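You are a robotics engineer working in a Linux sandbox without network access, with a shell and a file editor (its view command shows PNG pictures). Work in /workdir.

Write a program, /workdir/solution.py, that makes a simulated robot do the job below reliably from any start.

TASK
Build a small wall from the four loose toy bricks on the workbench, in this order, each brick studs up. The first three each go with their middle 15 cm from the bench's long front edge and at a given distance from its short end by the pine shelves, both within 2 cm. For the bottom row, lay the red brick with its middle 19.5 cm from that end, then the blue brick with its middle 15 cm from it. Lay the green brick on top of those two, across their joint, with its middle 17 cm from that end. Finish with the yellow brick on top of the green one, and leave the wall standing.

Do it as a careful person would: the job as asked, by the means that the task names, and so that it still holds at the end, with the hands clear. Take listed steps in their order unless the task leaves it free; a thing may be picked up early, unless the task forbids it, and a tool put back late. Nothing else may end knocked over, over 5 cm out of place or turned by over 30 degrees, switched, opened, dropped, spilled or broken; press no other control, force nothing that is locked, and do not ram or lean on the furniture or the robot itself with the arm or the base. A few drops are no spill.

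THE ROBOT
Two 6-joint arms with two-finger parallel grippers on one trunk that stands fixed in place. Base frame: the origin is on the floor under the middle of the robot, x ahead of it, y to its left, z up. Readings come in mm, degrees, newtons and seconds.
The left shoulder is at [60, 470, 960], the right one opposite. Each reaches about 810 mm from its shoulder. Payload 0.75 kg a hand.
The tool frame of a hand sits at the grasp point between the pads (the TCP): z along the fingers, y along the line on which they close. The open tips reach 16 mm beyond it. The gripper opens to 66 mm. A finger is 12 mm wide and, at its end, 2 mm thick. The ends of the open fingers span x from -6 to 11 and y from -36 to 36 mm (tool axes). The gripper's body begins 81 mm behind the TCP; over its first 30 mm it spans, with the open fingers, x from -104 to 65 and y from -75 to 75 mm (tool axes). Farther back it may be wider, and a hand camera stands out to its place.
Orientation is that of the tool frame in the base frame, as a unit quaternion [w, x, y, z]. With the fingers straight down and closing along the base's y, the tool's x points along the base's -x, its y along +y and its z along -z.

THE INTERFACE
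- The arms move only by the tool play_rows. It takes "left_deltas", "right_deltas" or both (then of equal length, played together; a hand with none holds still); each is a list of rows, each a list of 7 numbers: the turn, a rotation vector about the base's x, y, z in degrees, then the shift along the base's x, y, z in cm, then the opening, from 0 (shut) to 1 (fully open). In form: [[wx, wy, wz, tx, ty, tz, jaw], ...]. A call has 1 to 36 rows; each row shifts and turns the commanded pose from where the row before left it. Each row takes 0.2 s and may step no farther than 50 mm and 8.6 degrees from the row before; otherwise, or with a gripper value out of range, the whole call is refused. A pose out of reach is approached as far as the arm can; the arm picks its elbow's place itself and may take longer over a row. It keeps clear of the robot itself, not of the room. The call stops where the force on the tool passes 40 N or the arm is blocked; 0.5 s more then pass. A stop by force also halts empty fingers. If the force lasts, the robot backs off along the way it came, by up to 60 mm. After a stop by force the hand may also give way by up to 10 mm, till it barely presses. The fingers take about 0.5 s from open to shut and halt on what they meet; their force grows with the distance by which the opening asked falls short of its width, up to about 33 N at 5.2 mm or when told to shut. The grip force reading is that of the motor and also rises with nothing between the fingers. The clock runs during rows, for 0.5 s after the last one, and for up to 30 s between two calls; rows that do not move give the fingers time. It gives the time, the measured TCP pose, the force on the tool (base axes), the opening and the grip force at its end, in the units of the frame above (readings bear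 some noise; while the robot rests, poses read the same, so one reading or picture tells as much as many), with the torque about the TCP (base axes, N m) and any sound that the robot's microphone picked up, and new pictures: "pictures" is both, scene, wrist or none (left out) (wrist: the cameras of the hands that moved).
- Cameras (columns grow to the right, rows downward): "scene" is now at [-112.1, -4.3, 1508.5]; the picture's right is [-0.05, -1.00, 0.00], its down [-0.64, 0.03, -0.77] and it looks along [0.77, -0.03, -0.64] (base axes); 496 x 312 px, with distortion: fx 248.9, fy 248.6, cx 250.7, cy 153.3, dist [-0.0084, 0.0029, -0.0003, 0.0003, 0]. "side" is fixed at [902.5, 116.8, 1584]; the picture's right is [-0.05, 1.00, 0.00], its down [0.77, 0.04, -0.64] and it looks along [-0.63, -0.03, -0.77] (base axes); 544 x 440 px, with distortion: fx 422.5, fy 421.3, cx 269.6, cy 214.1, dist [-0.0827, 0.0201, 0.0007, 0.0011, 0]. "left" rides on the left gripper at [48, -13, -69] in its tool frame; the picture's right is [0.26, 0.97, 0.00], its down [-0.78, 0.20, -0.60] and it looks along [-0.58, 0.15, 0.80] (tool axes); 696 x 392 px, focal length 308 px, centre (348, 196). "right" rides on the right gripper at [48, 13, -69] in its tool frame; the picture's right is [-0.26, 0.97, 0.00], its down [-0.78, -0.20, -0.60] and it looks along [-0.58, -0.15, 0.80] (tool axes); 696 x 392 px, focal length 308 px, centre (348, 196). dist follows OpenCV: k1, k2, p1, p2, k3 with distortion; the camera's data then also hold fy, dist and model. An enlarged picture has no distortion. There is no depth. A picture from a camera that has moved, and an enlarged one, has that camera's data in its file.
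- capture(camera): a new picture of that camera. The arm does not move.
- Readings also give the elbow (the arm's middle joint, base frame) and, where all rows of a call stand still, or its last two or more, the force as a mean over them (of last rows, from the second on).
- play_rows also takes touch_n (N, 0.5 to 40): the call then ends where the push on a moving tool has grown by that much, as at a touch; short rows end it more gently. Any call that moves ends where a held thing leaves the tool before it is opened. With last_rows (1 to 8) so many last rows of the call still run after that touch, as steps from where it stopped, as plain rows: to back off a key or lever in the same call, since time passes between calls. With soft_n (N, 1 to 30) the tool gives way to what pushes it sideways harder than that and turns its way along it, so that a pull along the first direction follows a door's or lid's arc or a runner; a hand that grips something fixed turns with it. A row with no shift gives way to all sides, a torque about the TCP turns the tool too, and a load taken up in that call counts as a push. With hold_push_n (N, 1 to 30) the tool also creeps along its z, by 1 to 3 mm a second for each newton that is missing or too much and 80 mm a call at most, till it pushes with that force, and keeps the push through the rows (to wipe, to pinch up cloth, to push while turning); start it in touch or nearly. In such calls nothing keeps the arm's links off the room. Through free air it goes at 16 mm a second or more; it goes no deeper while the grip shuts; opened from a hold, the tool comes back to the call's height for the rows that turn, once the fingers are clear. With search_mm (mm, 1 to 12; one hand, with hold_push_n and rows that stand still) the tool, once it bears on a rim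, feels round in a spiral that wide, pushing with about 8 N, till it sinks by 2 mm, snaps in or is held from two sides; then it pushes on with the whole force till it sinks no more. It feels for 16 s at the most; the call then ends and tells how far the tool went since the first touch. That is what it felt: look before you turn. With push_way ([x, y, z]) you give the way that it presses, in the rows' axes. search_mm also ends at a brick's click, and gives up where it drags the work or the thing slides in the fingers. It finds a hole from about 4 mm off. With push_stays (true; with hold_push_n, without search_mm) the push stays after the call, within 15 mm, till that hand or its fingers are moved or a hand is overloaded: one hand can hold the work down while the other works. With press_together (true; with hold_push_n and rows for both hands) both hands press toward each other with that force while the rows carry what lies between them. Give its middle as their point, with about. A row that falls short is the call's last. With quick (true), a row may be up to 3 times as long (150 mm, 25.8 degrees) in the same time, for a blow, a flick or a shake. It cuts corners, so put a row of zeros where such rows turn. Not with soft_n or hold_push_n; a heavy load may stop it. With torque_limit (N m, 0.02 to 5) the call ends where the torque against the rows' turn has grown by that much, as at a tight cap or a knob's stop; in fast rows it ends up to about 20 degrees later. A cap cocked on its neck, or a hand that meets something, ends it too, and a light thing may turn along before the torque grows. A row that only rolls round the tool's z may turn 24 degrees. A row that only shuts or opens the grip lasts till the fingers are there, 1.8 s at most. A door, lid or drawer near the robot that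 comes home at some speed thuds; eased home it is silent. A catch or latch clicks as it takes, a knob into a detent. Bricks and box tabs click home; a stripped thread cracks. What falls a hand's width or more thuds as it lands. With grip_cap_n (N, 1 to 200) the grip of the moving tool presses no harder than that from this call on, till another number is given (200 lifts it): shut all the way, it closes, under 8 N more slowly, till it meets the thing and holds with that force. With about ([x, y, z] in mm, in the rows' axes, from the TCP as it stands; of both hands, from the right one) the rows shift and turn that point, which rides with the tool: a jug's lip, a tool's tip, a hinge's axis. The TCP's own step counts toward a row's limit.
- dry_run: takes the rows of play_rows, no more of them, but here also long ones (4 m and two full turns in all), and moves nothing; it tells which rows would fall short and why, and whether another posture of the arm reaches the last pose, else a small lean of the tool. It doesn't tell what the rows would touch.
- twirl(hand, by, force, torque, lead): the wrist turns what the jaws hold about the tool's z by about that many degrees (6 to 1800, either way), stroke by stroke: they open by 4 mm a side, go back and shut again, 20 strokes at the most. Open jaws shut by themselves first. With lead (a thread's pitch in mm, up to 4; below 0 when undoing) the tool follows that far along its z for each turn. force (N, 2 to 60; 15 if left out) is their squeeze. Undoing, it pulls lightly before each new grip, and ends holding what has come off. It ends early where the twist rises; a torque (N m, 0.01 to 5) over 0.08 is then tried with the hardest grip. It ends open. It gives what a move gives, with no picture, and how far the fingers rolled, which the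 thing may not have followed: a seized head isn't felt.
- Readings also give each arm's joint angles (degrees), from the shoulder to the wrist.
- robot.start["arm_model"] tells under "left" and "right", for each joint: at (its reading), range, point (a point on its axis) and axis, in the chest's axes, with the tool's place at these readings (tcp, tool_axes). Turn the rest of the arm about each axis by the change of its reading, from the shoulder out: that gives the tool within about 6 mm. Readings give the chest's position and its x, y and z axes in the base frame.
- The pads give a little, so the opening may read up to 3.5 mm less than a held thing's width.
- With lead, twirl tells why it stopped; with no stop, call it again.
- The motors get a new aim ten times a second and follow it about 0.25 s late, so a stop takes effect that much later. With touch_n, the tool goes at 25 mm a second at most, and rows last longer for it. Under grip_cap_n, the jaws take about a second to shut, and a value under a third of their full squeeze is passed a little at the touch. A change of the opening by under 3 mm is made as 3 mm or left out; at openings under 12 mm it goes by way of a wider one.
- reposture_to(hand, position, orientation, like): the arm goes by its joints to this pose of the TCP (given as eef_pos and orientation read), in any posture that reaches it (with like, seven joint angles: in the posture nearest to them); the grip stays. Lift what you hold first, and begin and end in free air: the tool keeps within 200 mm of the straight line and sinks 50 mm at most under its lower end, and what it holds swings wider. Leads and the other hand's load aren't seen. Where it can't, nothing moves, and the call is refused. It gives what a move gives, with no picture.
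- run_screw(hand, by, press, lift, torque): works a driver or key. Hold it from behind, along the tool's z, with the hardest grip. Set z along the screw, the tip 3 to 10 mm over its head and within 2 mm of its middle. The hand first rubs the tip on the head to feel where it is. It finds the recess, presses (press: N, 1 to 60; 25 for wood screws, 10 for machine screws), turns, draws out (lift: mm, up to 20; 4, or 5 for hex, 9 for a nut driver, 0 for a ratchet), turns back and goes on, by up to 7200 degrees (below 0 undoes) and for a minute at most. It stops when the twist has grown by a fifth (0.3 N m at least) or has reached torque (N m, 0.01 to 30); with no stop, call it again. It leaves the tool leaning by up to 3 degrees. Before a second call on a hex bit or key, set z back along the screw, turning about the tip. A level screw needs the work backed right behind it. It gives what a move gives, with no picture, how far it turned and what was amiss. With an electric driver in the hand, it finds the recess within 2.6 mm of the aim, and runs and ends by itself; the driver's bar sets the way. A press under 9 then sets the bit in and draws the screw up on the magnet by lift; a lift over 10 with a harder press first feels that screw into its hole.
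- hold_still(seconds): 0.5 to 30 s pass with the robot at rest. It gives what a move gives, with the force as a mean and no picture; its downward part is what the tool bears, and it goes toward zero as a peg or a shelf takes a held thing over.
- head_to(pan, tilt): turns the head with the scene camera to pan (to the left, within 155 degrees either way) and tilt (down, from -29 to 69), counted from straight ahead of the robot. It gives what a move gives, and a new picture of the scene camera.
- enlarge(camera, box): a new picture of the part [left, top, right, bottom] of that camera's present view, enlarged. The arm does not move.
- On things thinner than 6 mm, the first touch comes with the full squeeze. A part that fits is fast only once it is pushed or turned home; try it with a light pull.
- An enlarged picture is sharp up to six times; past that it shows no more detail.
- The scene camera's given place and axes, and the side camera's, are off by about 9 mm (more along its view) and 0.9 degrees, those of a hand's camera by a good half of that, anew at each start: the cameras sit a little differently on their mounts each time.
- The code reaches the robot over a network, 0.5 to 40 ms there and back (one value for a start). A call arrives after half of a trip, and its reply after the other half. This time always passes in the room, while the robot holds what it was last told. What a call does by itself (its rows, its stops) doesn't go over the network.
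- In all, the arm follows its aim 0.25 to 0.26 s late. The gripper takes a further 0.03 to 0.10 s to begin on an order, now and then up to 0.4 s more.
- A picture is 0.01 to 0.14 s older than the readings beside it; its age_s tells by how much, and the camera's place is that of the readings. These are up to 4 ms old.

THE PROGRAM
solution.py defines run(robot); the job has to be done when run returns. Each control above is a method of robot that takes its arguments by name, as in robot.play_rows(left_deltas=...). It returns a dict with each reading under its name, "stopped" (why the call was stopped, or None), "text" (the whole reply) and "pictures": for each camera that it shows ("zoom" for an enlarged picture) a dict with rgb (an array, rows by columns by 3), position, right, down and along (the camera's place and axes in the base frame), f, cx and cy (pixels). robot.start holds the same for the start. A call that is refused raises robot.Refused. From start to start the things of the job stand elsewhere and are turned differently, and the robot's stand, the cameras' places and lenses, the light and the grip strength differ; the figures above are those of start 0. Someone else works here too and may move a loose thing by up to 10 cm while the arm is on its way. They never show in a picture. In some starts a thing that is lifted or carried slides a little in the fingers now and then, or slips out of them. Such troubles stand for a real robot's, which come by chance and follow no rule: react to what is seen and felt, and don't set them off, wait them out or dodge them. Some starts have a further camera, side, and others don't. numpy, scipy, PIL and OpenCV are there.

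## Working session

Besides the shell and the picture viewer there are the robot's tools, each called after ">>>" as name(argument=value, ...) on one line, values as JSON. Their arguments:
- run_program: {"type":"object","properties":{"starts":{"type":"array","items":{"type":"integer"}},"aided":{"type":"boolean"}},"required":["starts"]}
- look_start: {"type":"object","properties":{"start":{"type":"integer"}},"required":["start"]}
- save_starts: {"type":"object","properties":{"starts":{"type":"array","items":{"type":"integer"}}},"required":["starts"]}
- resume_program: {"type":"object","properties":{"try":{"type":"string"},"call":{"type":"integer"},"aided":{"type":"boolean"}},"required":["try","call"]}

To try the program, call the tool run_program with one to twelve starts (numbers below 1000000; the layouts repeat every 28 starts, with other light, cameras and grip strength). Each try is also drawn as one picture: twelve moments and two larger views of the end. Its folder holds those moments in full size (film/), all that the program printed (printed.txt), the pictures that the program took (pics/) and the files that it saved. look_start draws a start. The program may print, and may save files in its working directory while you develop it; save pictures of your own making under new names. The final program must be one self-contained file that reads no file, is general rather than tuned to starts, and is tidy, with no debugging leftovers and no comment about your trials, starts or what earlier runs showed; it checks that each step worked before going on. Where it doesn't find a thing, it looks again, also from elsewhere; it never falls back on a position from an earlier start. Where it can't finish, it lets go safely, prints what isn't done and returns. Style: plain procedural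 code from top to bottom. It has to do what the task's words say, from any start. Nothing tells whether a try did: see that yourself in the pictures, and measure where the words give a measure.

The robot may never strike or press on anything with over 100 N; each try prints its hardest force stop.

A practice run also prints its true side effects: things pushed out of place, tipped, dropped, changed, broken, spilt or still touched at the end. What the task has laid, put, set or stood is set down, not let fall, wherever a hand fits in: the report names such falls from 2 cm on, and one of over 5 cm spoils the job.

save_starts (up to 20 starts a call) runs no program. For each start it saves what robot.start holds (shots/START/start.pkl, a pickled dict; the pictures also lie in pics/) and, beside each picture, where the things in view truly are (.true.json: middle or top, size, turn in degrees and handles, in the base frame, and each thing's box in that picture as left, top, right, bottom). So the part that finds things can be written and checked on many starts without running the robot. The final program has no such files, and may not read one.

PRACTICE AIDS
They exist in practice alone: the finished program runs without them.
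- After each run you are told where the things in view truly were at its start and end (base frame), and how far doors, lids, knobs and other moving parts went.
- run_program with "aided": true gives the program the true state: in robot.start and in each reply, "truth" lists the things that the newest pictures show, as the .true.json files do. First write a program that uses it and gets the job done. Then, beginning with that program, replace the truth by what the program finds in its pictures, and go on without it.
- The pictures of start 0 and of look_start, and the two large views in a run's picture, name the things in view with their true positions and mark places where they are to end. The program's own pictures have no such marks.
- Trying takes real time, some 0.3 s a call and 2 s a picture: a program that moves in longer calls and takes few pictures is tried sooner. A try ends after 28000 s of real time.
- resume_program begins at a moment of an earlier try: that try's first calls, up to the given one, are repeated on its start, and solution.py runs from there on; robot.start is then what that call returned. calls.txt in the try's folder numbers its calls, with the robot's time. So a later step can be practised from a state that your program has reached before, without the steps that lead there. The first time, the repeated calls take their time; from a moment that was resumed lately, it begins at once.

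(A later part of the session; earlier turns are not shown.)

```bash
cd /workdir && cat my/parts/20_vision.py my/parts/30_state.py
```

```text
# ---------------------------------------------------------------- pictures

def camera_pose(picture):
    axes = np.array([picture["right"], picture["down"], picture["along"]], float).T
    return pose(picture["position"], Rotation.from_matrix(axes).as_matrix())


def make_view(picture):
    """A picture with its lens and, for each pixel, how much it looks like each brick and like wood."""
    rgb = cv2.GaussianBlur(np.asarray(picture["rgb"], np.float32), (0, 0), 0.7)
    hue, saturation, value = cv2.split(cv2.cvtColor(rgb / 255, cv2.COLOR_RGB2HSV))
    hue = np.where(hue > 300, hue - 360, hue)
    woody = (hue > 20) & (hue < 45) & (saturation > 0.15) & (saturation < 0.68) & (value > 0.3) & (value < 0.98)
    wood = float(np.median(hue[woody])) if woody.sum() > 500 else 32.0
    vivid = ramp(saturation * value, 0.02, 0.055) * ramp(saturation + 0.3 * value, 0.28, 0.38)
    bands = dict(red=(-35, -25, 0.38 * wood, 0.66 * wood), yellow=(wood + 3, wood + 7, 62, 70),
                 green=(60, 80, 170, 185), blue=(180, 195, 255, 275), wood=(wood - 9, wood - 6, wood + 5, wood + 8))
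    like = {name: (vivid * ramp(hue, a, b) * ramp(hue, d, c)).astype(np.float32)
            for name, (a, b, c, d) in bands.items()}
    coolness = (rgb[..., 2] - rgb[..., 0]) / (rgb[..., 2] + rgb[..., 0] + 10)  # in warm light, shaded blue is black
    like["blue"] = np.maximum(like["blue"], 0.45 * ramp(coolness, -0.17, -0.05) * ramp(value, 0.8, 0.6))
    return dict(rgb=rgb, like=like, value=value, f=float(picture["f"]), size=rgb.shape[1::-1],
                centre=np.array([picture["cx"], picture["cy"]], float) - 0.5)


def project(view, points):
    return view["f"] * points[..., :2] / np.maximum(points[..., 2:], 1) + view["centre"]


def rays(view, pixels):
    flat = (np.asarray(pixels, float) - view["centre"]) / view["f"]
    return np.concatenate([flat, np.ones_like(flat[..., :1])], -1)


def in_picture(view, pixels, margin=0):
    return np.all((pixels >= margin) & (pixels <= np.array(view["size"]) - 1 - margin), -1)


def sample(image, pixels):
    grid = pixels.reshape(len(pixels), -1, 2).astype(np.float32)
    values = cv2.remap(image, grid, None, cv2.INTER_LINEAR, borderMode=cv2.BORDER_REPLICATE)
    return values.reshape(pixels.shape[:-1] + image.shape[2:])


def silhouette(view, body, where):
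    """The pixels that a body covers; where is its pose in the camera's frame."""
    mask = np.zeros(view["size"][::-1], np.uint8)
    for piece in apply(where, body["corners"]):
        if piece[:, 2].min() > 5:
            hull = cv2.convexHull(np.round(16 * project(view, piece)).astype(np.int32))
            cv2.fillConvexPoly(mask, hull, 1, shift=4)
    return mask


def edge_points(view, body, where, others=()):
    """Points on the body's visible edges, their normals in the picture, and which are on its outline."""
    eye = inv(where)[:3, 3]
    facing = np.einsum("esk,ek->es", body["sides"], eye - body["ends"][:, 0]) > 0
    points, normals = [np.zeros((0, 3))], [np.zeros((0, 2))]
    for start, end in body["ends"][facing.any(1)]:
        a, b = project(view, apply(where, [start, end]))
        length = norm(b - a)
        if length > 4:
            count = int(min(length / 4, 2 + norm(end - start) / 1.5))
            points.append(start + np.outer((np.arange(count) + 1) / (count + 1), end - start))
            normals.append(np.tile([(a[1] - b[1]) / length, (b[0] - a[0]) / length], (count, 1)))
    points, normals = np.vstack(points), np.vstack(normals)
    seen = apply(where, points)
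    keep = in_picture(view, project(view, seen), 3) & (seen[:, 2] > 10) & ~is_hidden(points, eye, body)
    for other, place in others:
        back = inv(place)
        keep &= ~is_hidden(apply(back, seen), back[:3, 3], other)
    points, normals, seen = points[keep], normals[keep], seen[keep]
    aside = 1.5 * np.c_[normals, np.zeros(len(normals))] * seen[:, 2:] / view["f"]
    before, after = (is_hidden(apply(inv(where), 3 * (seen + way * aside)), eye, body) for way in (-1, 1))
    return points, np.where((after & ~before)[:, None], -normals, normals), before != after


def find_edges(view, like, pixels, normals, outline, reach, plain=0.1):
    """How far along each normal the body's edge lies in the picture, how clear it is, and its colour's likeness.

    Glossy faces mirror the bench, so an edge without the body's colour still counts for the plain share."""
    steps = np.arange(-int(reach) - 5, int(reach) + 6)
    along = normals[:, ::-1] * (1, -1)
    grid = (pixels[:, None, None] + steps[:, None, None] * normals[:, None, None]
            + np.array([-1.5, 0, 1.5])[:, None] * along[:, None, None])
    colours, likeness = sample(view["rgb"], grid).mean(2), sample(like, grid).mean(2)
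    change = colours[:, 5:-3] - colours[:, 3:-5]
    strength = norm(change - 0.5 * change.mean(2, keepdims=True), axis=2)
    count = strength.shape[1]
    inside = sum(likeness[:, k:k + count] for k in (0, 1, 2)) / 3
    outside = sum(likeness[:, k:k + count] for k in (6, 7, 8)) / 3
    fitting = np.where(outline[:, None], np.maximum((plain + (1 - plain) * inside) * (1 - outside), 0.1 * inside),
                       plain + (1 - plain) * np.minimum(inside, outside))
    peaks = (strength[:, 1:-1] >= strength[:, :-2]) & (strength[:, 1:-1] > strength[:, 2:])
    clear = (fitting * strength / (strength + 1 + 0.04 * colours[:, 4:-4].mean(2)))[:, 1:-1] * peaks
    best = np.argmax(clear * (1 - 0.4 * (steps[5:-5] / (reach + 1)) ** 2), 1)
    rows = np.arange(len(best))
    left, top, right = (strength[rows, best + k] for k in range(3))
    between = np.clip(0.5 * (right - left) / np.maximum(2 * top - left - right, 1e-6), -0.5, 0.5)
    return steps[5:-5][best] + between, clear[rows, best], (inside - outside)[rows, best]


def pose_slopes(view, where, points, normals):
    """How each edge point moves along its normal, in pixels, as the body is nudged."""
    seen = apply(where, points)
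    pull = np.c_[normals, -np.sum(normals * seen[:, :2], 1) / seen[:, 2]] * view["f"] / seen[:, 2:]
    pull = pull @ where[:3, :3]
    return np.c_[pull, np.radians(np.cross(points, pull))]


def fit_brick(view, colour, guess, doubt, others=(), reaches=(4, 3, 2, 1.5, 1, 0.7, 0.5, 0.5)):
    """Fits the brick's edges to the picture, starting from a guess with six standard deviations.

    Gives its pose in the camera's frame, the information that the picture holds about that pose,
    how much of its outline was found, and a score for all its edges, those of the studs too; or None."""
    where, prior = guess, np.diag(1 / np.square(np.asarray(doubt, float)))
    for reach in reaches:
        points, normals, outline = edge_points(view, BRICK, where, others)
        if outline.sum() < 10:
            return None
        if reach > 1:
            points, normals, outline = points[outline], normals[outline], outline[outline]
        span = max(2.0, reach * view["f"] / where[2, 3])
        pixels = project(view, apply(where, points))
        gaps, clear, tint = find_edges(view, view["like"][colour], pixels, normals, outline, span, 0.3 if reach > 1 else 0.55)
        slopes, step = pose_slopes(view, where, points, normals), np.zeros(6)
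        for _ in range(4):
            misses = gaps - slopes @ step
            weights = clear / (1 + (misses / (0.3 * span)) ** 2) * min(1, 60 / len(gaps)) / (0.3 * span) ** 2
            information = slopes.T @ (weights[:, None] * slopes)
            step = solve(information + prior, slopes.T @ (weights * gaps) + prior @ difference(where, guess))
        where = nudged(where, step)
    found = (clear > 0.2) & (np.abs(misses) < max(1.2, 0.6 * span))
    return dict(pose=where, information=information, share=found[outline].mean(), count=found[outline].sum(),
                tint=tint[outline].mean(), score=np.sum(clear * ramp(np.abs(misses), 1.6, 0.6) - 0.25))


def search_brick(view, colour, guesses, doubt, others):
    """Slides the silhouettes of some guesses with a common middle over the picture, then fits the best one."""
    middle = apply(guesses[0], MIDDLE)
    if middle[2] < 30 or not in_picture(view, project(view, middle), -40):
        return None
    free = np.ones(view["size"][::-1], np.float32)
    for other, place in others:
        if norm(apply(place, other["corners"].mean((0, 1)))) < norm(middle):
            free[silhouette(view, other, place) > 0] = 0
    scale = view["f"] / middle[2]
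    half, reach = int(36 * scale), int(3 * max(doubt[:3]) * scale) + 2
    corner = np.round(project(view, middle)) - half
    size = (2 * (half + reach),) * 2
    cut = np.c_[np.eye(2), reach - corner]
    like, free = (cv2.warpAffine(image, cut, size) for image in (view["like"][colour] * free, free))
    window = dict(view, centre=view["centre"] - corner, size=(2 * half, 2 * half))
    best = (0.08, None, None)
    for guess in guesses:
        inner = silhouette(window, BRICK, guess).astype(np.float32)
        wider = cv2.dilate(inner, np.ones((2 * int(4 * scale) + 1,) * 2, np.uint8))
        score = (cv2.matchTemplate(like, 3 * inner - wider, cv2.TM_CCORR)
                 - cv2.matchTemplate(free, inner, cv2.TM_CCORR)) / max(inner.sum(), 1)
        _, top, _, spot = cv2.minMaxLoc(score)
        if top > best[0]:
            best = (top, guess, project(view, middle) + np.array(spot) - reach)
    _, where, target = best
    if where is None:
        return None
    spread = np.diag(np.r_[np.square(doubt[:3]), 0, 0, 0])
    for _ in range(3):
        slopes = pose_slopes(view, where, np.array([MIDDLE, MIDDLE]), np.eye(2))
        miss = target - project(view, apply(where, MIDDLE))
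        where = nudged(where, spread @ slopes.T @ solve(slopes @ spread @ slopes.T, miss))
    return fit_brick(view, colour, where, doubt, others)


def best_fit(fits):
    """The best of those fits that found most of the brick's outline, or None."""
    good = [fit for fit in fits if fit and fit["share"] > 0.65 and fit["count"] >= 12 and fit["tint"] > 0.12]
    return max(good, key=lambda fit: fit["score"], default=None)


def track_brick(view, colour, guess, doubt, others):
    """The best fit of a brick near a guess, going by its colour or by its edges alone; or None."""
    return best_fit([search_brick(view, colour, [guess], doubt, others), fit_brick(view, colour, guess, doubt, others)])


def fit_held(view, colour, mount, grip, others):
    """The best fit of a brick that sat in the fingers with this grip and may have slid or swung since."""
    closing = np.abs(grip[1, :3])
    doubt = np.r_[3 - 2 * closing, 2.5 + 5.5 * closing]
    same = best_fit([fit_brick(view, colour, mount @ grip, doubt, others, (1.5, 1, 0.7, 0.5, 0.5))])
    swung = [search_brick(view, colour, [mount @ pitched(grip, angle)], doubt, others) for angle in range(-60, 61, 12)]
    return best_fit([same and dict(same, score=1.2 * same["score"] + 3)] + swung)


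def fit_fingers(shots, guess):
    """The tool's pose in its camera's frame, from views of the dark fingers at several openings."""
    def tips(view, opening, where):
        points, normals, outline = edge_points(view, solid(finger_pieces(opening, 30)), where)
        keep = outline & (points[:, 2] > TIP[2] - 26)
        return points[keep], normals[keep]

    darks = [ramp(view["value"] / np.percentile(view["value"], 75), 0.6, 0.4).astype(np.float32) for view, _ in shots]
    trials = np.array(list(itertools.product(np.arange(-18, 19, 1.5), repeat=3)))
    score = -1e-4 * np.sum(trials ** 2, 1)
    for (view, opening), dark in zip(shots, darks):
        points, normals = tips(view, opening, guess)
        pixels = project(view, apply(guess, points + trials[:, None]))
        dark = cv2.GaussianBlur(dark, (0, 0), 3)
        score += (sample(dark, pixels - 5 * normals) - sample(dark, pixels + 5 * normals)).mean(1)
    where = guess @ pose(trials[np.argmax(score)])
    prior = np.diag(1 / np.square([6, 6, 6, 0.3, 0.3, 0.3]))
    for span in (10, 7, 5, 3, 2, 2):
        information, pull, found = prior.copy(), prior @ difference(where, guess), []
        for (view, opening), dark in zip(shots, darks):
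            points, normals = tips(view, opening, where)
            pixels = project(view, apply(where, points))
            gaps, clear, _ = find_edges(view, dark, pixels, normals, np.ones(len(points), bool), span)
            slopes = pose_slopes(view, where, points, normals)
            weights = 0.3 * clear / ((0.3 * span) ** 2 + gaps ** 2)
            information += slopes.T @ (weights[:, None] * slopes)
            pull += slopes.T @ (weights * gaps)
            found.extend((clear > 0.2) & (np.abs(gaps) < 1))
        where = nudged(where, solve(information, pull))
    return where if np.mean(found) > 0.6 else None


# ---------------------------------------------------------------- the arms' kinematics

def make_arm(start, hand):
    model = start["arm_model"][hand]
    chest = pose(start["chest position"], np.array(start["chest axes"]).T)
    moving = [k for k, (low, high) in enumerate(model["range"]) if high > low]
    axes = np.array(model["axis"])[moving] @ chest[:3, :3].T
    points = apply(chest, np.array(model["point"])[moving])
    tool = chest @ pose(model["tcp"], Rotation.from_matrix(np.array(model["tool_axes"]).T).as_matrix())
    at, mount = np.array(model["at"])[moving], inv(camera_pose(start["pictures"][hand])) @ tool
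    return dict(hand=hand, moving=moving, axes=axes / norm(axes, axis=1, keepdims=True), points=points,
                tool=tool, at=at, joints=at, aim=at, last_seen=at, lag=JOINT_LAG.copy(), shoulder=points[1],
                links=norm(np.diff([points[1], points[2], points[4], tool[:3, 3]], axis=0), axis=1),
                mount=mount, given_mount=mount, calibrated=False, rest=at,
                opening=FULL_OPENING, width=start[hand + "_gripper_width"], force=np.zeros(3), held=None, grip=None)


def forward(arm, joints):
    """The tool's pose at these joint angles, and its shift and turn per degree of each joint."""
    chain, axes, points = np.eye(4), [], []
    for axis, point, angle in zip(arm["axes"], arm["points"], joints - arm["at"]):
        axes.append(chain[:3, :3] @ axis)
        points.append(apply(chain, point))
        turn = rotation(axis * angle)
        chain = chain @ pose(point - turn @ point, turn)
    tool = chain @ arm["tool"]
    return tool, np.vstack([np.radians(np.cross(axes, tool[:3, 3] - points)).T, np.transpose(axes)])


def pose_error(tool, target):
    return np.r_[target[:3, 3] - tool[:3, 3], rotation_vector(target[:3, :3] @ tool[:3, :3].T)]


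def inverse(arm, target, joints):
    """The joint angles near the given ones that put the tool at the target, or None."""
    for _ in range(80):
        tool, slopes = forward(arm, joints)
        error = pose_error(tool, target)
        if norm(error) < 0.01:
            return joints
        step = solve(slopes.T @ slopes + 1e-3 * np.eye(6), slopes.T @ error)
        joints = joints + step * min(1, 8 / np.abs(step).max())
    return None


# ---------------------------------------------------------------- what is where

def make_world(robot):
    doubts = np.zeros(sum(SIZES.values()))
    doubts[SLOT["left"]] = doubts[SLOT["right"]] = (1.5, 0.7, 0.8, 3, 2, 3, 1, 1, 1, 0.3, 0.3, 0.3)
    doubts[SLOT["head"]] = (5, 5, 8, 0.6, 0.6, 0.7)
    doubts[SLOT["bench"]] = (200, 200, 50, 20)
    state = np.zeros(len(doubts))
    state[SLOT["bench"][2]] = USUAL_BENCH_HEIGHT
    return dict(robot=robot, arms=[make_arm(robot.start, hand) for hand in ("left", "right")],
                state=state, spread=np.diag(doubts ** 2), bricks={}, set_down=set(), failures=[],
                side=None, clutter=None, scene=robot.start["pictures"]["scene"])


def bench_pose(state):
    """The bench's frame: origin at the corner of its top, x along the front edge, z up."""
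    return flat_pose(*state[SLOT["bench"]])


def bench_height(world):
    return world["state"][SLOT["bench"][2]]


def brick_pose(world, colour, state=None):
    state = world["state"] if state is None else state
    offset, anchor = state[SLOT[colour]], world["bricks"][colour]
    return pose(anchor[:3, 3] + offset[:3] + (0, 0, state[SLOT["bench"][2]]), rotation(offset[3:]) @ anchor[:3, :3])


def other_bricks(world, colour):
    return [other for other in world["bricks"] if other != colour]


def tool_pose(arm, state):
    errors = state[SLOT[arm["hand"]]]
    return nudged(forward(arm, arm["joints"] + errors[:6])[0], errors[6:])


def joints_for(world, arm, target, near):
    """The joint readings at which the tool truly is at the target, or None."""
    errors = world["state"][SLOT[arm["hand"]]]
    joints = inverse(arm, target @ inv(nudged(np.eye(4), errors[6:])), near + errors[:6])
    return None if joints is None else joints - errors[:6]


def set_brick(world, colour, where, doubts):
    """Forgets what was known of a brick and starts again from this pose."""
    world["bricks"][colour] = shifted(where, (0, 0, -bench_height(world)))
    slot = SLOT[colour]
    world["state"][slot] = world["spread"][slot] = world["spread"][:, slot] = 0
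    world["spread"][slot, slot] = np.square(doubts)


def loosen(world, part, doubts):
    """Makes the first few numbers of a part of the state less sure."""
    slot = SLOT[part][:len(doubts)]
    world["spread"][slot, slot] += np.square(doubts)


def linearise(misfit, state, parts):
    miss = misfit(state)
    slopes = np.zeros((len(miss), len(state)))
    for k in np.concatenate([SLOT[part] for part in parts]):
        slopes[:, k] = (misfit(state + 0.01 * (np.arange(len(state)) == k)) - miss) / 0.01
    return miss, slopes


def correct(world, misfit, noise, parts):
    """One iterated Kalman update that drives misfit(state) to zero; refused if too surprising."""
    before, spread = world["state"], world["spread"]
    state = before
    for _ in range(3):
        miss, slopes = linearise(misfit, state, parts)
        news = slopes @ (state - before) - miss
        weight = inv(slopes @ spread @ slopes.T + noise)
        gain = spread @ slopes.T @ weight
        state = before + gain @ news
    debug("    surprise", parts, round(news @ weight @ news, 1), news.round(1), level=2)
    if news @ weight @ news > 30:
        return False
    keep = np.eye(len(state)) - gain @ slopes
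    world["state"], world["spread"] = state, keep @ spread @ keep.T + gain @ noise @ gain.T
    return True


def view_pose(view, state):
    """Where the camera of a view truly is."""
    if view["arm"] is None:
        return nudged(view["read"], state[SLOT["head"]])
    return tool_pose(view["arm"], state) @ inv(view["arm"]["mount"])


def view_parts(view):
    return ["head" if view["arm"] is None else view["arm"]["hand"], "bench"]


def on_plane(view, state, pixels, height=0.0):
    """Where the rays through these pixels meet a level plane this high over the bench."""
    camera = view_pose(view, state)
    ways = rays(view, pixels) @ camera[:3, :3].T
    drop = state[SLOT["bench"][2]] + height - camera[2, 3]
    return camera[:3, 3] + ways * drop / np.minimum(ways[..., 2:], -0.02)


def blockers(world, view, colour):
    """What may hide a part of this brick, with poses in the camera's frame."""
    back, arm = inv(view_pose(view, world["state"])), view["arm"]
    others = [(BRICK, back @ brick_pose(world, other)) for other in other_bricks(world, colour)]
    if arm is not None:
        others.append((solid(finger_pieces(arm["width"] - 1, 66, 0.7)), arm["mount"]))
        if arm["held"] not in (None, colour):
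            others.append((BRICK, arm["mount"] @ arm["grip"]))
    return others


def brick_misfit(world, view, colour, seen):
    return lambda state: difference(seen, inv(view_pose(view, state)) @ brick_pose(world, colour, state))


def take_in(world, view, colour, fit):
    """Feeds a fitted brick into the filter."""
    ray = inv(fit["pose"])[:3, 3]
    bias = np.array([0.25, 0.25, 0.25, 0.3, 0.4, 0.5]) + np.array([0.6, 0.6, 0.6, 4.5, 1.5, 0]) * norm(ray) / 1000
    noise = inv(fit["information"] + 1e-4 * np.eye(6)) + np.diag(bias ** 2)
    noise[:3, :3] += np.outer(ray, ray) * (0.004 + 0.025 * norm(ray) / view["f"]) ** 2
    return correct(world, brick_misfit(world, view, colour, fit["pose"]), noise, view_parts(view) + [colour])


def sight_brick(world, view, colour):
    """Looks for a brick where it is thought to be; tells whether it is there."""
    guess = inv(view_pose(view, world["state"])) @ brick_pose(world, colour)
    _, slopes = linearise(brick_misfit(world, view, colour, guess), world["state"], view_parts(view) + [colour])
    doubt = np.sqrt(np.diag(slopes @ world["spread"] @ slopes.T)).clip(max=15) + (2.5, 2.5, 1.5, 1.5, 1.5, 3)
    fit = track_brick(view, colour, guess, doubt, blockers(world, view, colour))
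    debug_fit(world, view, colour, fit)
    return fit is not None and take_in(world, view, colour, fit)
```

```bash
cd /workdir && cat my/parts/40_survey.py my/parts/50_motion.py
```

```text
# ---------------------------------------------------------------- looking with the head

def turn_head(world, target):
    way = np.asarray(target, float) - world["scene"]["position"]
    pan, tilt = np.degrees([np.arctan2(way[1], way[0]), np.arctan2(-way[2], norm(way[:2]))])
    reply = world["robot"].head_to(pan=float(pan), tilt=float(np.clip(tilt, 0, 68)))
    world["scene"] = reply["pictures"]["scene"]


def head_view(world, target, focal_length):
    """An enlarged picture from the head around a point."""
    scene = world["scene"]
    size = np.array(scene["rgb"].shape[1::-1], float)
    half = size / 2 / np.clip(focal_length / scene["f"], 1.1, 6)
    seen = apply(inv(nudged(camera_pose(scene), world["state"][SLOT["head"]])), target)
    middle = np.clip(scene["f"] * seen[:2] / seen[2] + (scene["cx"], scene["cy"]), half, size - half)
    picture = world["robot"].enlarge(camera="scene", box=np.r_[middle - half, middle + half].tolist())["pictures"]["zoom"]
    return dict(make_view(picture), arm=None, read=camera_pose(picture))


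def bare_top(view):
    """The largest patch of brightly lit wood."""
    wood = view["like"]["wood"] > 0.5
    if not wood.any():
        return wood
    bright = wood & (view["value"] > 0.68 * np.percentile(view["value"][wood], 70))
    bright = cv2.morphologyEx(bright.astype(np.uint8), cv2.MORPH_OPEN, np.ones((5, 5), np.uint8))
    count, labels, stats, _ = cv2.connectedComponentsWithStats(bright)
    return labels == 1 + (np.argmax(stats[1:, cv2.CC_STAT_AREA]) if count > 1 else 0)


def to_pixels(world, view, ground):
    """Where points of the bench's plane, given by x and y, show in a view."""
    return project(view, apply(inv(view_pose(view, world["state"])), np.insert(ground, 2, bench_height(world), axis=-1)))


def first_drop(world, view, starts, outward, reach):
    """How far outward from a row of points the top first turns darker all along the row, and by how much."""
    depths = np.arange(0, reach, 1.0)
    pixels = to_pixels(world, view, starts[:, None] + depths[:, None] * outward)
    light = np.log(sample(view["value"], pixels) + 0.02)
    drops = np.median((light[:, :-4] - light[:, 4:]) * in_picture(view, pixels[:, 4:]), axis=0)
    first = np.argmax(drops > 0.07)
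    if drops[first] <= 0.07:
        return 0.0, 0.0
    near = slice(max(first - 2, 0), first + 8)
    return np.average(depths[2:-2][near], weights=(drops[near] - 0.6 * drops[near].max()).clip(0)), drops[near].max()


def corner_from(world, view, middle):
    """From a point on the top: the corner that points at the robot and the directions of its two edges."""
    edges = []
    for angle in np.arctan2(-middle[1], -middle[0]) + np.radians(np.arange(-85, 86)):
        outward, along = np.array([[np.cos(angle), np.sin(angle)], [-np.sin(angle), np.cos(angle)]])
        edges.append((outward, *first_drop(world, view, middle + np.outer(range(-100, 101, 10), along), outward, 800)))
    pairs = [(first, second) for k, first in enumerate(edges) for second in edges[k + 88:k + 93]]
    outwards, depths, drops = zip(*max(pairs, key=lambda pair: pair[0][2] * pair[1][2]))
    return (middle + solve(outwards, depths), -outwards[0], -outwards[1]) if min(drops) > 0 else None


def rough_corner(world, view):
    """Seeks the corner from the middle of the bare top, then from points near it until two searches agree."""
    room = cv2.distanceTransform(np.pad(bare_top(view), 1).astype(np.uint8), cv2.DIST_L2, 5)
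    found = corner_from(world, view, on_plane(view, world["state"], cv2.minMaxLoc(room)[3])[:2])
    for inset in (170, 140, 190, 120):
        if found is None:
            break
        corner, along, inward = found
        found = corner_from(world, view, corner + inset * (along + inward))
        if found and norm(found[0] - corner) < 12:
            return found
    return None


def trace_edge(world, view, corner, along, inward):
    """Two pixels, far apart, on an edge of the top."""
    spans = np.arange(50, 350, 40)
    rows = corner + 25 * inward + (spans[:, None] + np.arange(-20, 21, 2))[..., None] * along
    depths, drops = np.transpose([first_drop(world, view, row, -inward, 45) for row in rows])
    lines = [np.polyfit(spans[[a, b]], depths[[a, b]], 1) for a, b in itertools.combinations(range(len(spans)), 2)]
    good = max(((np.abs(np.polyval(line, spans) - depths) < 1.2) & (drops > 0) for line in lines), key=np.sum)
    if good.sum() < 4:
        return None
    ends, line = spans[good][[0, -1]], np.polyfit(spans[good], depths[good], 1)
    return to_pixels(world, view, corner + np.outer(ends, along) + np.outer(25 - np.polyval(line, ends), inward))


def find_bench(world, view):
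    """Measures the bench's corner; its front edge is the one along which the top runs on farther."""
    rough = rough_corner(world, view)
    if rough is None:
        return False
    corner, along, inward = rough
    wide = dict(make_view(world["scene"]), arm=None, read=camera_pose(world["scene"]))
    top = on_plane(wide, world["state"], np.argwhere(bare_top(wide))[:, ::-1])[:, :2] - corner
    debug("extents", np.percentile(top @ along, 98), np.percentile(top @ inward, 98))
    if len(top) and np.percentile(top @ along, 98) < np.percentile(top @ inward, 98):
        along, inward = inward, along
    front, end = trace_edge(world, view, corner, along, inward), trace_edge(world, view, corner, inward, along)
    if front is None or end is None:
        return False
    world["state"][SLOT["bench"][[0, 1, 3]]] = (*corner, bearing(along))
    side = np.sign(along[0] * inward[1] - along[1] * inward[0])

    def misfit(state):
        points = apply(inv(bench_pose(state)), on_plane(view, state, np.vstack([front, end])))
        return np.r_[side * points[:2, 1] + ROUNDING, points[2:, 0]]

    if not correct(world, misfit, 0.5 * np.eye(4), view_parts(view)):
        return False
    world["side"] = side
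    return True


def on_bench(world, from_end, from_front, height=0.0, yaw=0.0):
    return bench_pose(world["state"]) @ flat_pose(from_end, world["side"] * from_front, height, yaw)


def bench_place(world, points):
    """Distances from the short end and the front edge, and height over the top."""
    return apply(inv(bench_pose(world["state"])), points) * (1, world["side"], 1)


def overview(world):
    return head_view(world, on_bench(world, 200, 130)[:3, 3], 560)


def map_clutter(world, view):
    """A plan of the bench top, a millimetre a cell, that marks all but bare wood and the bricks."""
    hue, saturation, value = cv2.split(cv2.cvtColor(cv2.GaussianBlur(view["rgb"], (0, 0), 1) / 255, cv2.COLOR_RGB2HSV))
    top = bare_top(view)
    usual_hue, usual_saturation, usual_value = (np.median(channel[top]) for channel in (hue, saturation, value))
    off_hue = np.abs(wrap(hue - usual_hue))
    strange = ((value < 0.45 * usual_value) | ((off_hue > 9) & (value < 0.9))
               | ((off_hue > 3) & (saturation > usual_saturation + 0.06))
               | ((saturation < 0.5 * usual_saturation) & (value < usual_value))).astype(np.uint8)
    back = inv(view_pose(view, world["state"]))
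    for colour in world["bricks"]:
        strange[cv2.dilate(silhouette(view, BRICK, back @ brick_pose(world, colour)), np.ones((9, 9), np.uint8)) > 0] = 0
    cells = np.stack(np.meshgrid(*(np.arange(size) - MAP_RIM for size in MAP_SIZE), [0], indexing="ij"), -1)[:, :, 0]
    pixels = project(view, apply(back @ bench_pose(world["state"]), cells * (1, world["side"], 1)))
    plan = (sample(strange.astype(np.float32), pixels) > 0.5) | ~in_picture(view, pixels)
    plan = (plan & (cells[..., :2].min(-1) > 5)).astype(np.uint8)
    plan = cv2.morphologyEx(plan, cv2.MORPH_OPEN, np.ones((13, 13), np.uint8))
    return cv2.morphologyEx(plan, cv2.MORPH_CLOSE, np.ones((31, 31), np.uint8))


def colour_patches(world, view, colour):
    """Places on the bench, in reach, where a brick-sized patch of this colour shows; likeliest first."""
    _, _, stats, centres = cv2.connectedComponentsWithStats((view["like"][colour] > 0.5).astype(np.uint8))
    eye = view_pose(view, world["state"])[:3, 3]
    patches = []
    for area, centre in zip(stats[1:, cv2.CC_STAT_AREA], centres[1:]):
        if area < 25:
            continue
        place = on_plane(view, world["state"], centre, HEIGHT / 2)
        size = area * (norm(place - eye) / view["f"]) ** 2 / (1.1 * LENGTH * WIDTH)
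        spare = max(arm["links"].sum() - norm(place - arm["shoulder"]) for arm in world["arms"])
        if 0.25 < size < 2.5 and spare > 0 and bench_place(world, place)[:2].min() > -12:
            patches.append((abs(np.log(size)) - min(spare, 100) / 200, place))
    return [place for _, place in sorted(patches, key=lambda patch: patch[0])[:3]]


def rows_at(world, colour, place):
    """The rows in which a brick could rest with its middle over a place: on the bench or on another brick."""
    under = [brick_pose(world, other) for other in other_bricks(world, colour)]
    return {0} | {round((lowest(where) - bench_height(world)) / HEIGHT) + 1 for where in under
                  if norm(apply(where, brick_points())[:, :2] - place[:2], axis=1).min() < 8}


def recognise(world, view, colour, place):
    """The best fit of a brick, lying in any way, to a patch of colour seen at a place; with its row."""
    back, others = inv(view_pose(view, world["state"])), blockers(world, view, colour)
    pixel, fits = project(view, apply(back, place)), []
    for row, turn in itertools.product(range(4), FACES + LEANS):
        rest = shifted(resting(turn), (0, 0, row * HEIGHT))
        middle = on_plane(view, world["state"], pixel, apply(rest, MIDDLE)[2])
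        if row in rows_at(world, colour, middle):
            guesses = [back @ flat_pose(*middle[:2], bench_height(world), yaw) @ rest for yaw in range(0, 180, 12)]
            fit = search_brick(view, colour, guesses, (6, 6, 6, 6, 6, 6), others)
            fit = fit and fit_brick(view, colour, fit["pose"], (40, 40, 40, 8, 8, 8), others)
            fits.append(fit and dict(fit, row=row, score=fit["score"] * (1.15 if turn == FACES[0] else 1)))
    return best_fit(fits)


def start_tracking(world, view, colour, fit):
    """Enters a newly found brick in the filter: lying flat in a row if the picture allows it, else as seen."""
    where = view_pose(view, world["state"]) @ fit["pose"]
    middle, pixel = apply(where, MIDDLE), project(view, apply(fit["pose"], MIDDLE))
    for row in [fit["row"]] + sorted(rows_at(world, colour, middle) - {fit["row"]}) + [fit["row"]]:
        lowered = shifted(where, on_plane(view, world["state"], pixel, row * HEIGHT + middle[2] - lowest(where)) - middle)
        set_brick(world, colour, laid_flat(lowered, lowest(lowered)), (100, 100, 0.1, 0.1, 0.1, 30))
        if take_in(world, view, colour, fit):
            return
    if lean_of(where @ inv(resting(face_of(where)))) > LEAST_LEAN:
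        set_brick(world, colour, lowered, (100, 100, 5, 20, 20, 30))
        take_in(world, view, colour, fit)


def passes_by(world, view, place, where):
    """Whether the line of sight to a place runs through or just past a brick."""
    eye = view_pose(view, world["state"])[:3, 3]
    return norm(np.cross(apply(where, MIDDLE) - eye, place - eye)) < LENGTH / 2 * norm(place - eye)


def find_brick(world, view, colour, elsewhere=False):
    """Searches a whole view for a brick, with close-ups where it is the head's; tells whether it was found."""
    for place in colour_patches(world, view, colour):
        if view["arm"] and norm(place - view_pose(view, world["state"])[:3, 3]) > HAND_SIGHT:
            continue
        if elsewhere and colour in world["bricks"] and passes_by(world, view, place, brick_pose(world, colour)):
            continue
        close = view if view["arm"] else head_view(world, place, 1500)
        fit = recognise(world, close, colour, place)
        debug_fit(world, close, colour, fit, "recognise")
        if fit and fit["share"] > 0.75 and fit["count"] >= 20 and fit["score"] > 0.55 * fit["count"]:
            start_tracking(world, close, colour, fit)
            return True
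    return False


def is_covered(world, colour):
    """Whether another brick lies on this one."""
    offsets = [apply(brick_pose(world, other), MIDDLE) - apply(brick_pose(world, colour), MIDDLE) for other in world["bricks"]]
    return any(offset[2] > HEIGHT / 2 and norm(offset[:2]) < LENGTH - 5 for offset in offsets)


def survey(world):
    """Checks every brick with the head, finds those that are not where they were, and maps the clutter."""
    view = overview(world)
    for colour in COLOURS:
        known = colour in world["bricks"]
        if known and sight_brick(world, head_view(world, brick_pose(world, colour)[:3, 3], 1500), colour):
            continue
        if not find_brick(world, view, colour) and known and not is_covered(world, colour):
            del world["bricks"][colour]
    world["clutter"] = map_clutter(world, view)
    debug_survey(world, view)


# ---------------------------------------------------------------- moving an arm

def read_arm(arm, reply):
    """Takes over the readings; the tool's place is read more finely than the joints, so it refines them."""
    hand = arm["hand"]
    joints = np.array(reply[hand + "_joint angles"], float)[arm["moving"]]
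    tool, slopes = forward(arm, joints)
    miss = reply[hand + "_eef_pos"] - tool[:3, 3]
    arm["joints"] = joints + slopes[:3].T @ solve(slopes[:3] @ slopes[:3].T + 5 * np.eye(3), miss)
    arm["width"], arm["force"] = reply[hand + "_gripper_width"], np.array(reply[hand + "_ft_force"], float)


def lag_scale(arm, joints):
    """The shoulder's friction grows with its load, and so with how far out the wrist is."""
    wrist = apply(forward(arm, joints)[0], (0, 0, -arm["links"][2]))
    return np.array([1, 0.2 + 0.85 * norm((wrist - arm["shoulder"])[:2]) / arm["links"][:2].sum(), 1, 1, 1, 1])


def slack_aim(arm):
    """The command that holds the joints where they are without urging them either way."""
    return arm["joints"] - arm["lag"].mean(0) * lag_scale(arm, arm["joints"])


def command_joints(world, arm, aim):
    """Commands these joint angles outright, so that the command from which rows start is known."""
    tool = forward(arm, aim)[0]
    like = np.zeros(7)
    like[arm["moving"]] = aim
    turn = np.roll(Rotation.from_matrix(tool[:3, :3]).as_quat(), 1)
    try:
        reply = world["robot"].reposture_to(hand=arm["hand"], position=tool[:3, 3].tolist(),
                                            orientation=turn.tolist(), like=like.tolist())
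    except world["robot"].Refused as refusal:
        debug("REFUSED", refusal)
        return False
    arm["aim"] = aim
    read_arm(arm, reply)
    return reply["stopped"] is None


def play(world, arm, aims, rest=1):
    """Plays a list of joint commands as rows; tells whether all of them ran."""
    rows, last, jaw = [], forward(arm, arm["aim"])[0], float(np.clip(arm["opening"] / FULL_OPENING, 0, 1))
    for aim in aims:
        tool = forward(arm, aim)[0]
        step = pose_error(last, tool)
        count = int(max(norm(step[:3]) / 45, norm(step[3:]) / 8)) + 1
        rows += [[*(step[3:] / count).tolist(), *(step[:3] / count / 10).tolist(), jaw]] * count
        arm["aim"], last = aim, tool
    rows += [[0.0] * 6 + [jaw]] * rest
    for first in range(0, len(rows), 36):
        reply = world["robot"].play_rows(**{arm["hand"] + "_deltas": rows[first:first + 36]})
        read_arm(arm, reply)
        debug_reply(world, arm, reply)
        if reply["stopped"]:
            arm["aim"] = slack_aim(arm)
            command_joints(world, arm, arm["aim"])
            return False
    return True


def set_jaws(world, arm, opening):
    arm["opening"] = opening
    play(world, arm, [], rest=4)


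def follow(world, arm, path, learn=True):
    """Takes the joints along a path, leading each by the lag that its friction causes."""
    here, turned_at, aim, aims = arm["joints"], arm["joints"], slack_aim(arm), []
    ways, each = np.full(6, -1), np.arange(6)
    for joints in path:
        moves = np.abs(joints - here) > 0.04
        new_ways = np.where(moves, joints < here, ways)
        lag = arm["lag"][new_ways, each] * lag_scale(arm, joints)
        ready = np.where(new_ways != ways, here - lag, aim)
        if np.abs(ready - (aim if aims else arm["aim"])).max() > 0.8:
            aims.append(aim + 0.85 * (ready - aim))
        turned_at = np.where(new_ways != ways, here, turned_at)
        aim, here, ways = np.where(moves, joints - lag, aim), np.where(moves, joints, here), new_ways
        aims.append(aim)
    if not play(world, arm, aims):
        return False
    seen = (arm["joints"] - arm["aim"]) / lag_scale(arm, arm["joints"])
    for k in each[learn & (np.abs(here - turned_at) > 0.6)]:
        arm["lag"][ways[k], k] += 0.35 * np.clip(seen[k] - arm["lag"][ways[k], k], -0.6, 0.6)
    return True


def between(start, end, stride):
    """Tool poses on the way from start to end, with the fingertips on a straight line."""
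    first, last = apply(start, TIP), apply(end, TIP)
    turn = pose_error(start, end)[3:]
    count = int(max(norm(last - first) / stride, norm(turn) / 5)) + 1
    return [pose(first + share * (last - first), rotation(share * turn) @ start[:3, :3]) @ pose(-TIP)
            for share in np.arange(1, count + 1) / count]


def move(world, arm, targets, stride=16.0, learn=True):
    """Moves the tool through true poses; tells whether it could and did."""
    path, last = [arm["joints"]], tool_pose(arm, world["state"])
    for target in targets:
        for tool in between(last, target, stride):
            path.append(joints_for(world, arm, tool, path[-1]))
            if path[-1] is None:
                debug("OUT OF REACH", tool[:3, 3])
                return False
        last = target
    return follow(world, arm, path[1:], learn)


def tip_error(world, arm, target):
    return pose_error(tool_pose(arm, world["state"]) @ pose(TIP), target @ pose(TIP))


def is_at(world, arm, target, slack):
    error = tip_error(world, arm, target)
    return norm(error[:2]) < slack[0] and abs(error[2]) < slack[1] and norm(error[3:]) < 3


def above(arm, target, height, sideways=0.3):
    """The pose at this height on the slope down to a target; it slants but little toward either finger."""
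    outward = (apply(target, (0, 0, -arm["links"][2])) - arm["shoulder"])[:2]
    slant, closing = -SLOPE * outward / norm(outward), target[:2, 1]
    slant += closing * (np.clip(slant @ closing, -sideways, sideways) - slant @ closing)
    return shifted(target, np.r_[max(height - 1, 0) * slant, height])


def settle(world, arm, target, slack):
    """Comes down on a pose until within (sideways, vertical) slack, each time from higher up and less strictly."""
    for tries in range(4):
        if is_at(world, arm, target, np.multiply(slack, 0.75 + 0.25 * tries)):
            break
        height = max(-tip_error(world, arm, target)[2] - 4, 6 + 3 * tries)
        if not move(world, arm, [above(arm, target, height), target], 4):
            return False
        debug("   settle", tip_error(world, arm, target).round(1), arm["force"], level=1)
    return True


def hand_view(world, arm):
    """A picture from the hand. The joints' errors drift with posture, so they are less sure than at the last one."""
    drift = np.sqrt(5e-4 + 2e-4 * norm(arm["joints"] - arm["last_seen"]))
    loosen(world, arm["hand"], drift * np.array([1, 1, 1, 2, 2, 2]))
    arm["last_seen"] = arm["joints"]
    picture = world["robot"].capture(camera=arm["hand"])["pictures"][arm["hand"]]
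    return dict(make_view(picture), arm=dict(arm))


def pointing(tip, heading, tilt):
    """The tool with its fingertips at a point, pointing down and tilted toward a heading."""
    return pose(tip, rotation((0, 0, heading)) @ rotation((0, 180 - tilt, 0))) @ pose(-TIP)


def toward(world, arm, target, distance, height, tilt):
    """The tool at a distance from its shoulder on the way to a target, at a height over the bench."""
    way = (target - arm["shoulder"])[:2] / norm((target - arm["shoulder"])[:2])
    tip = np.r_[arm["shoulder"][:2] + distance * way, bench_height(world) + height]
    return pointing(tip, bearing(way), tilt)


def rest_pose(world, arm):
    """Drawn in toward the shoulder, out of the head's view of the bench and out of the other arm's way."""
    return toward(world, arm, np.array([550.0, 0, 0]), 250, 160, 0)
```

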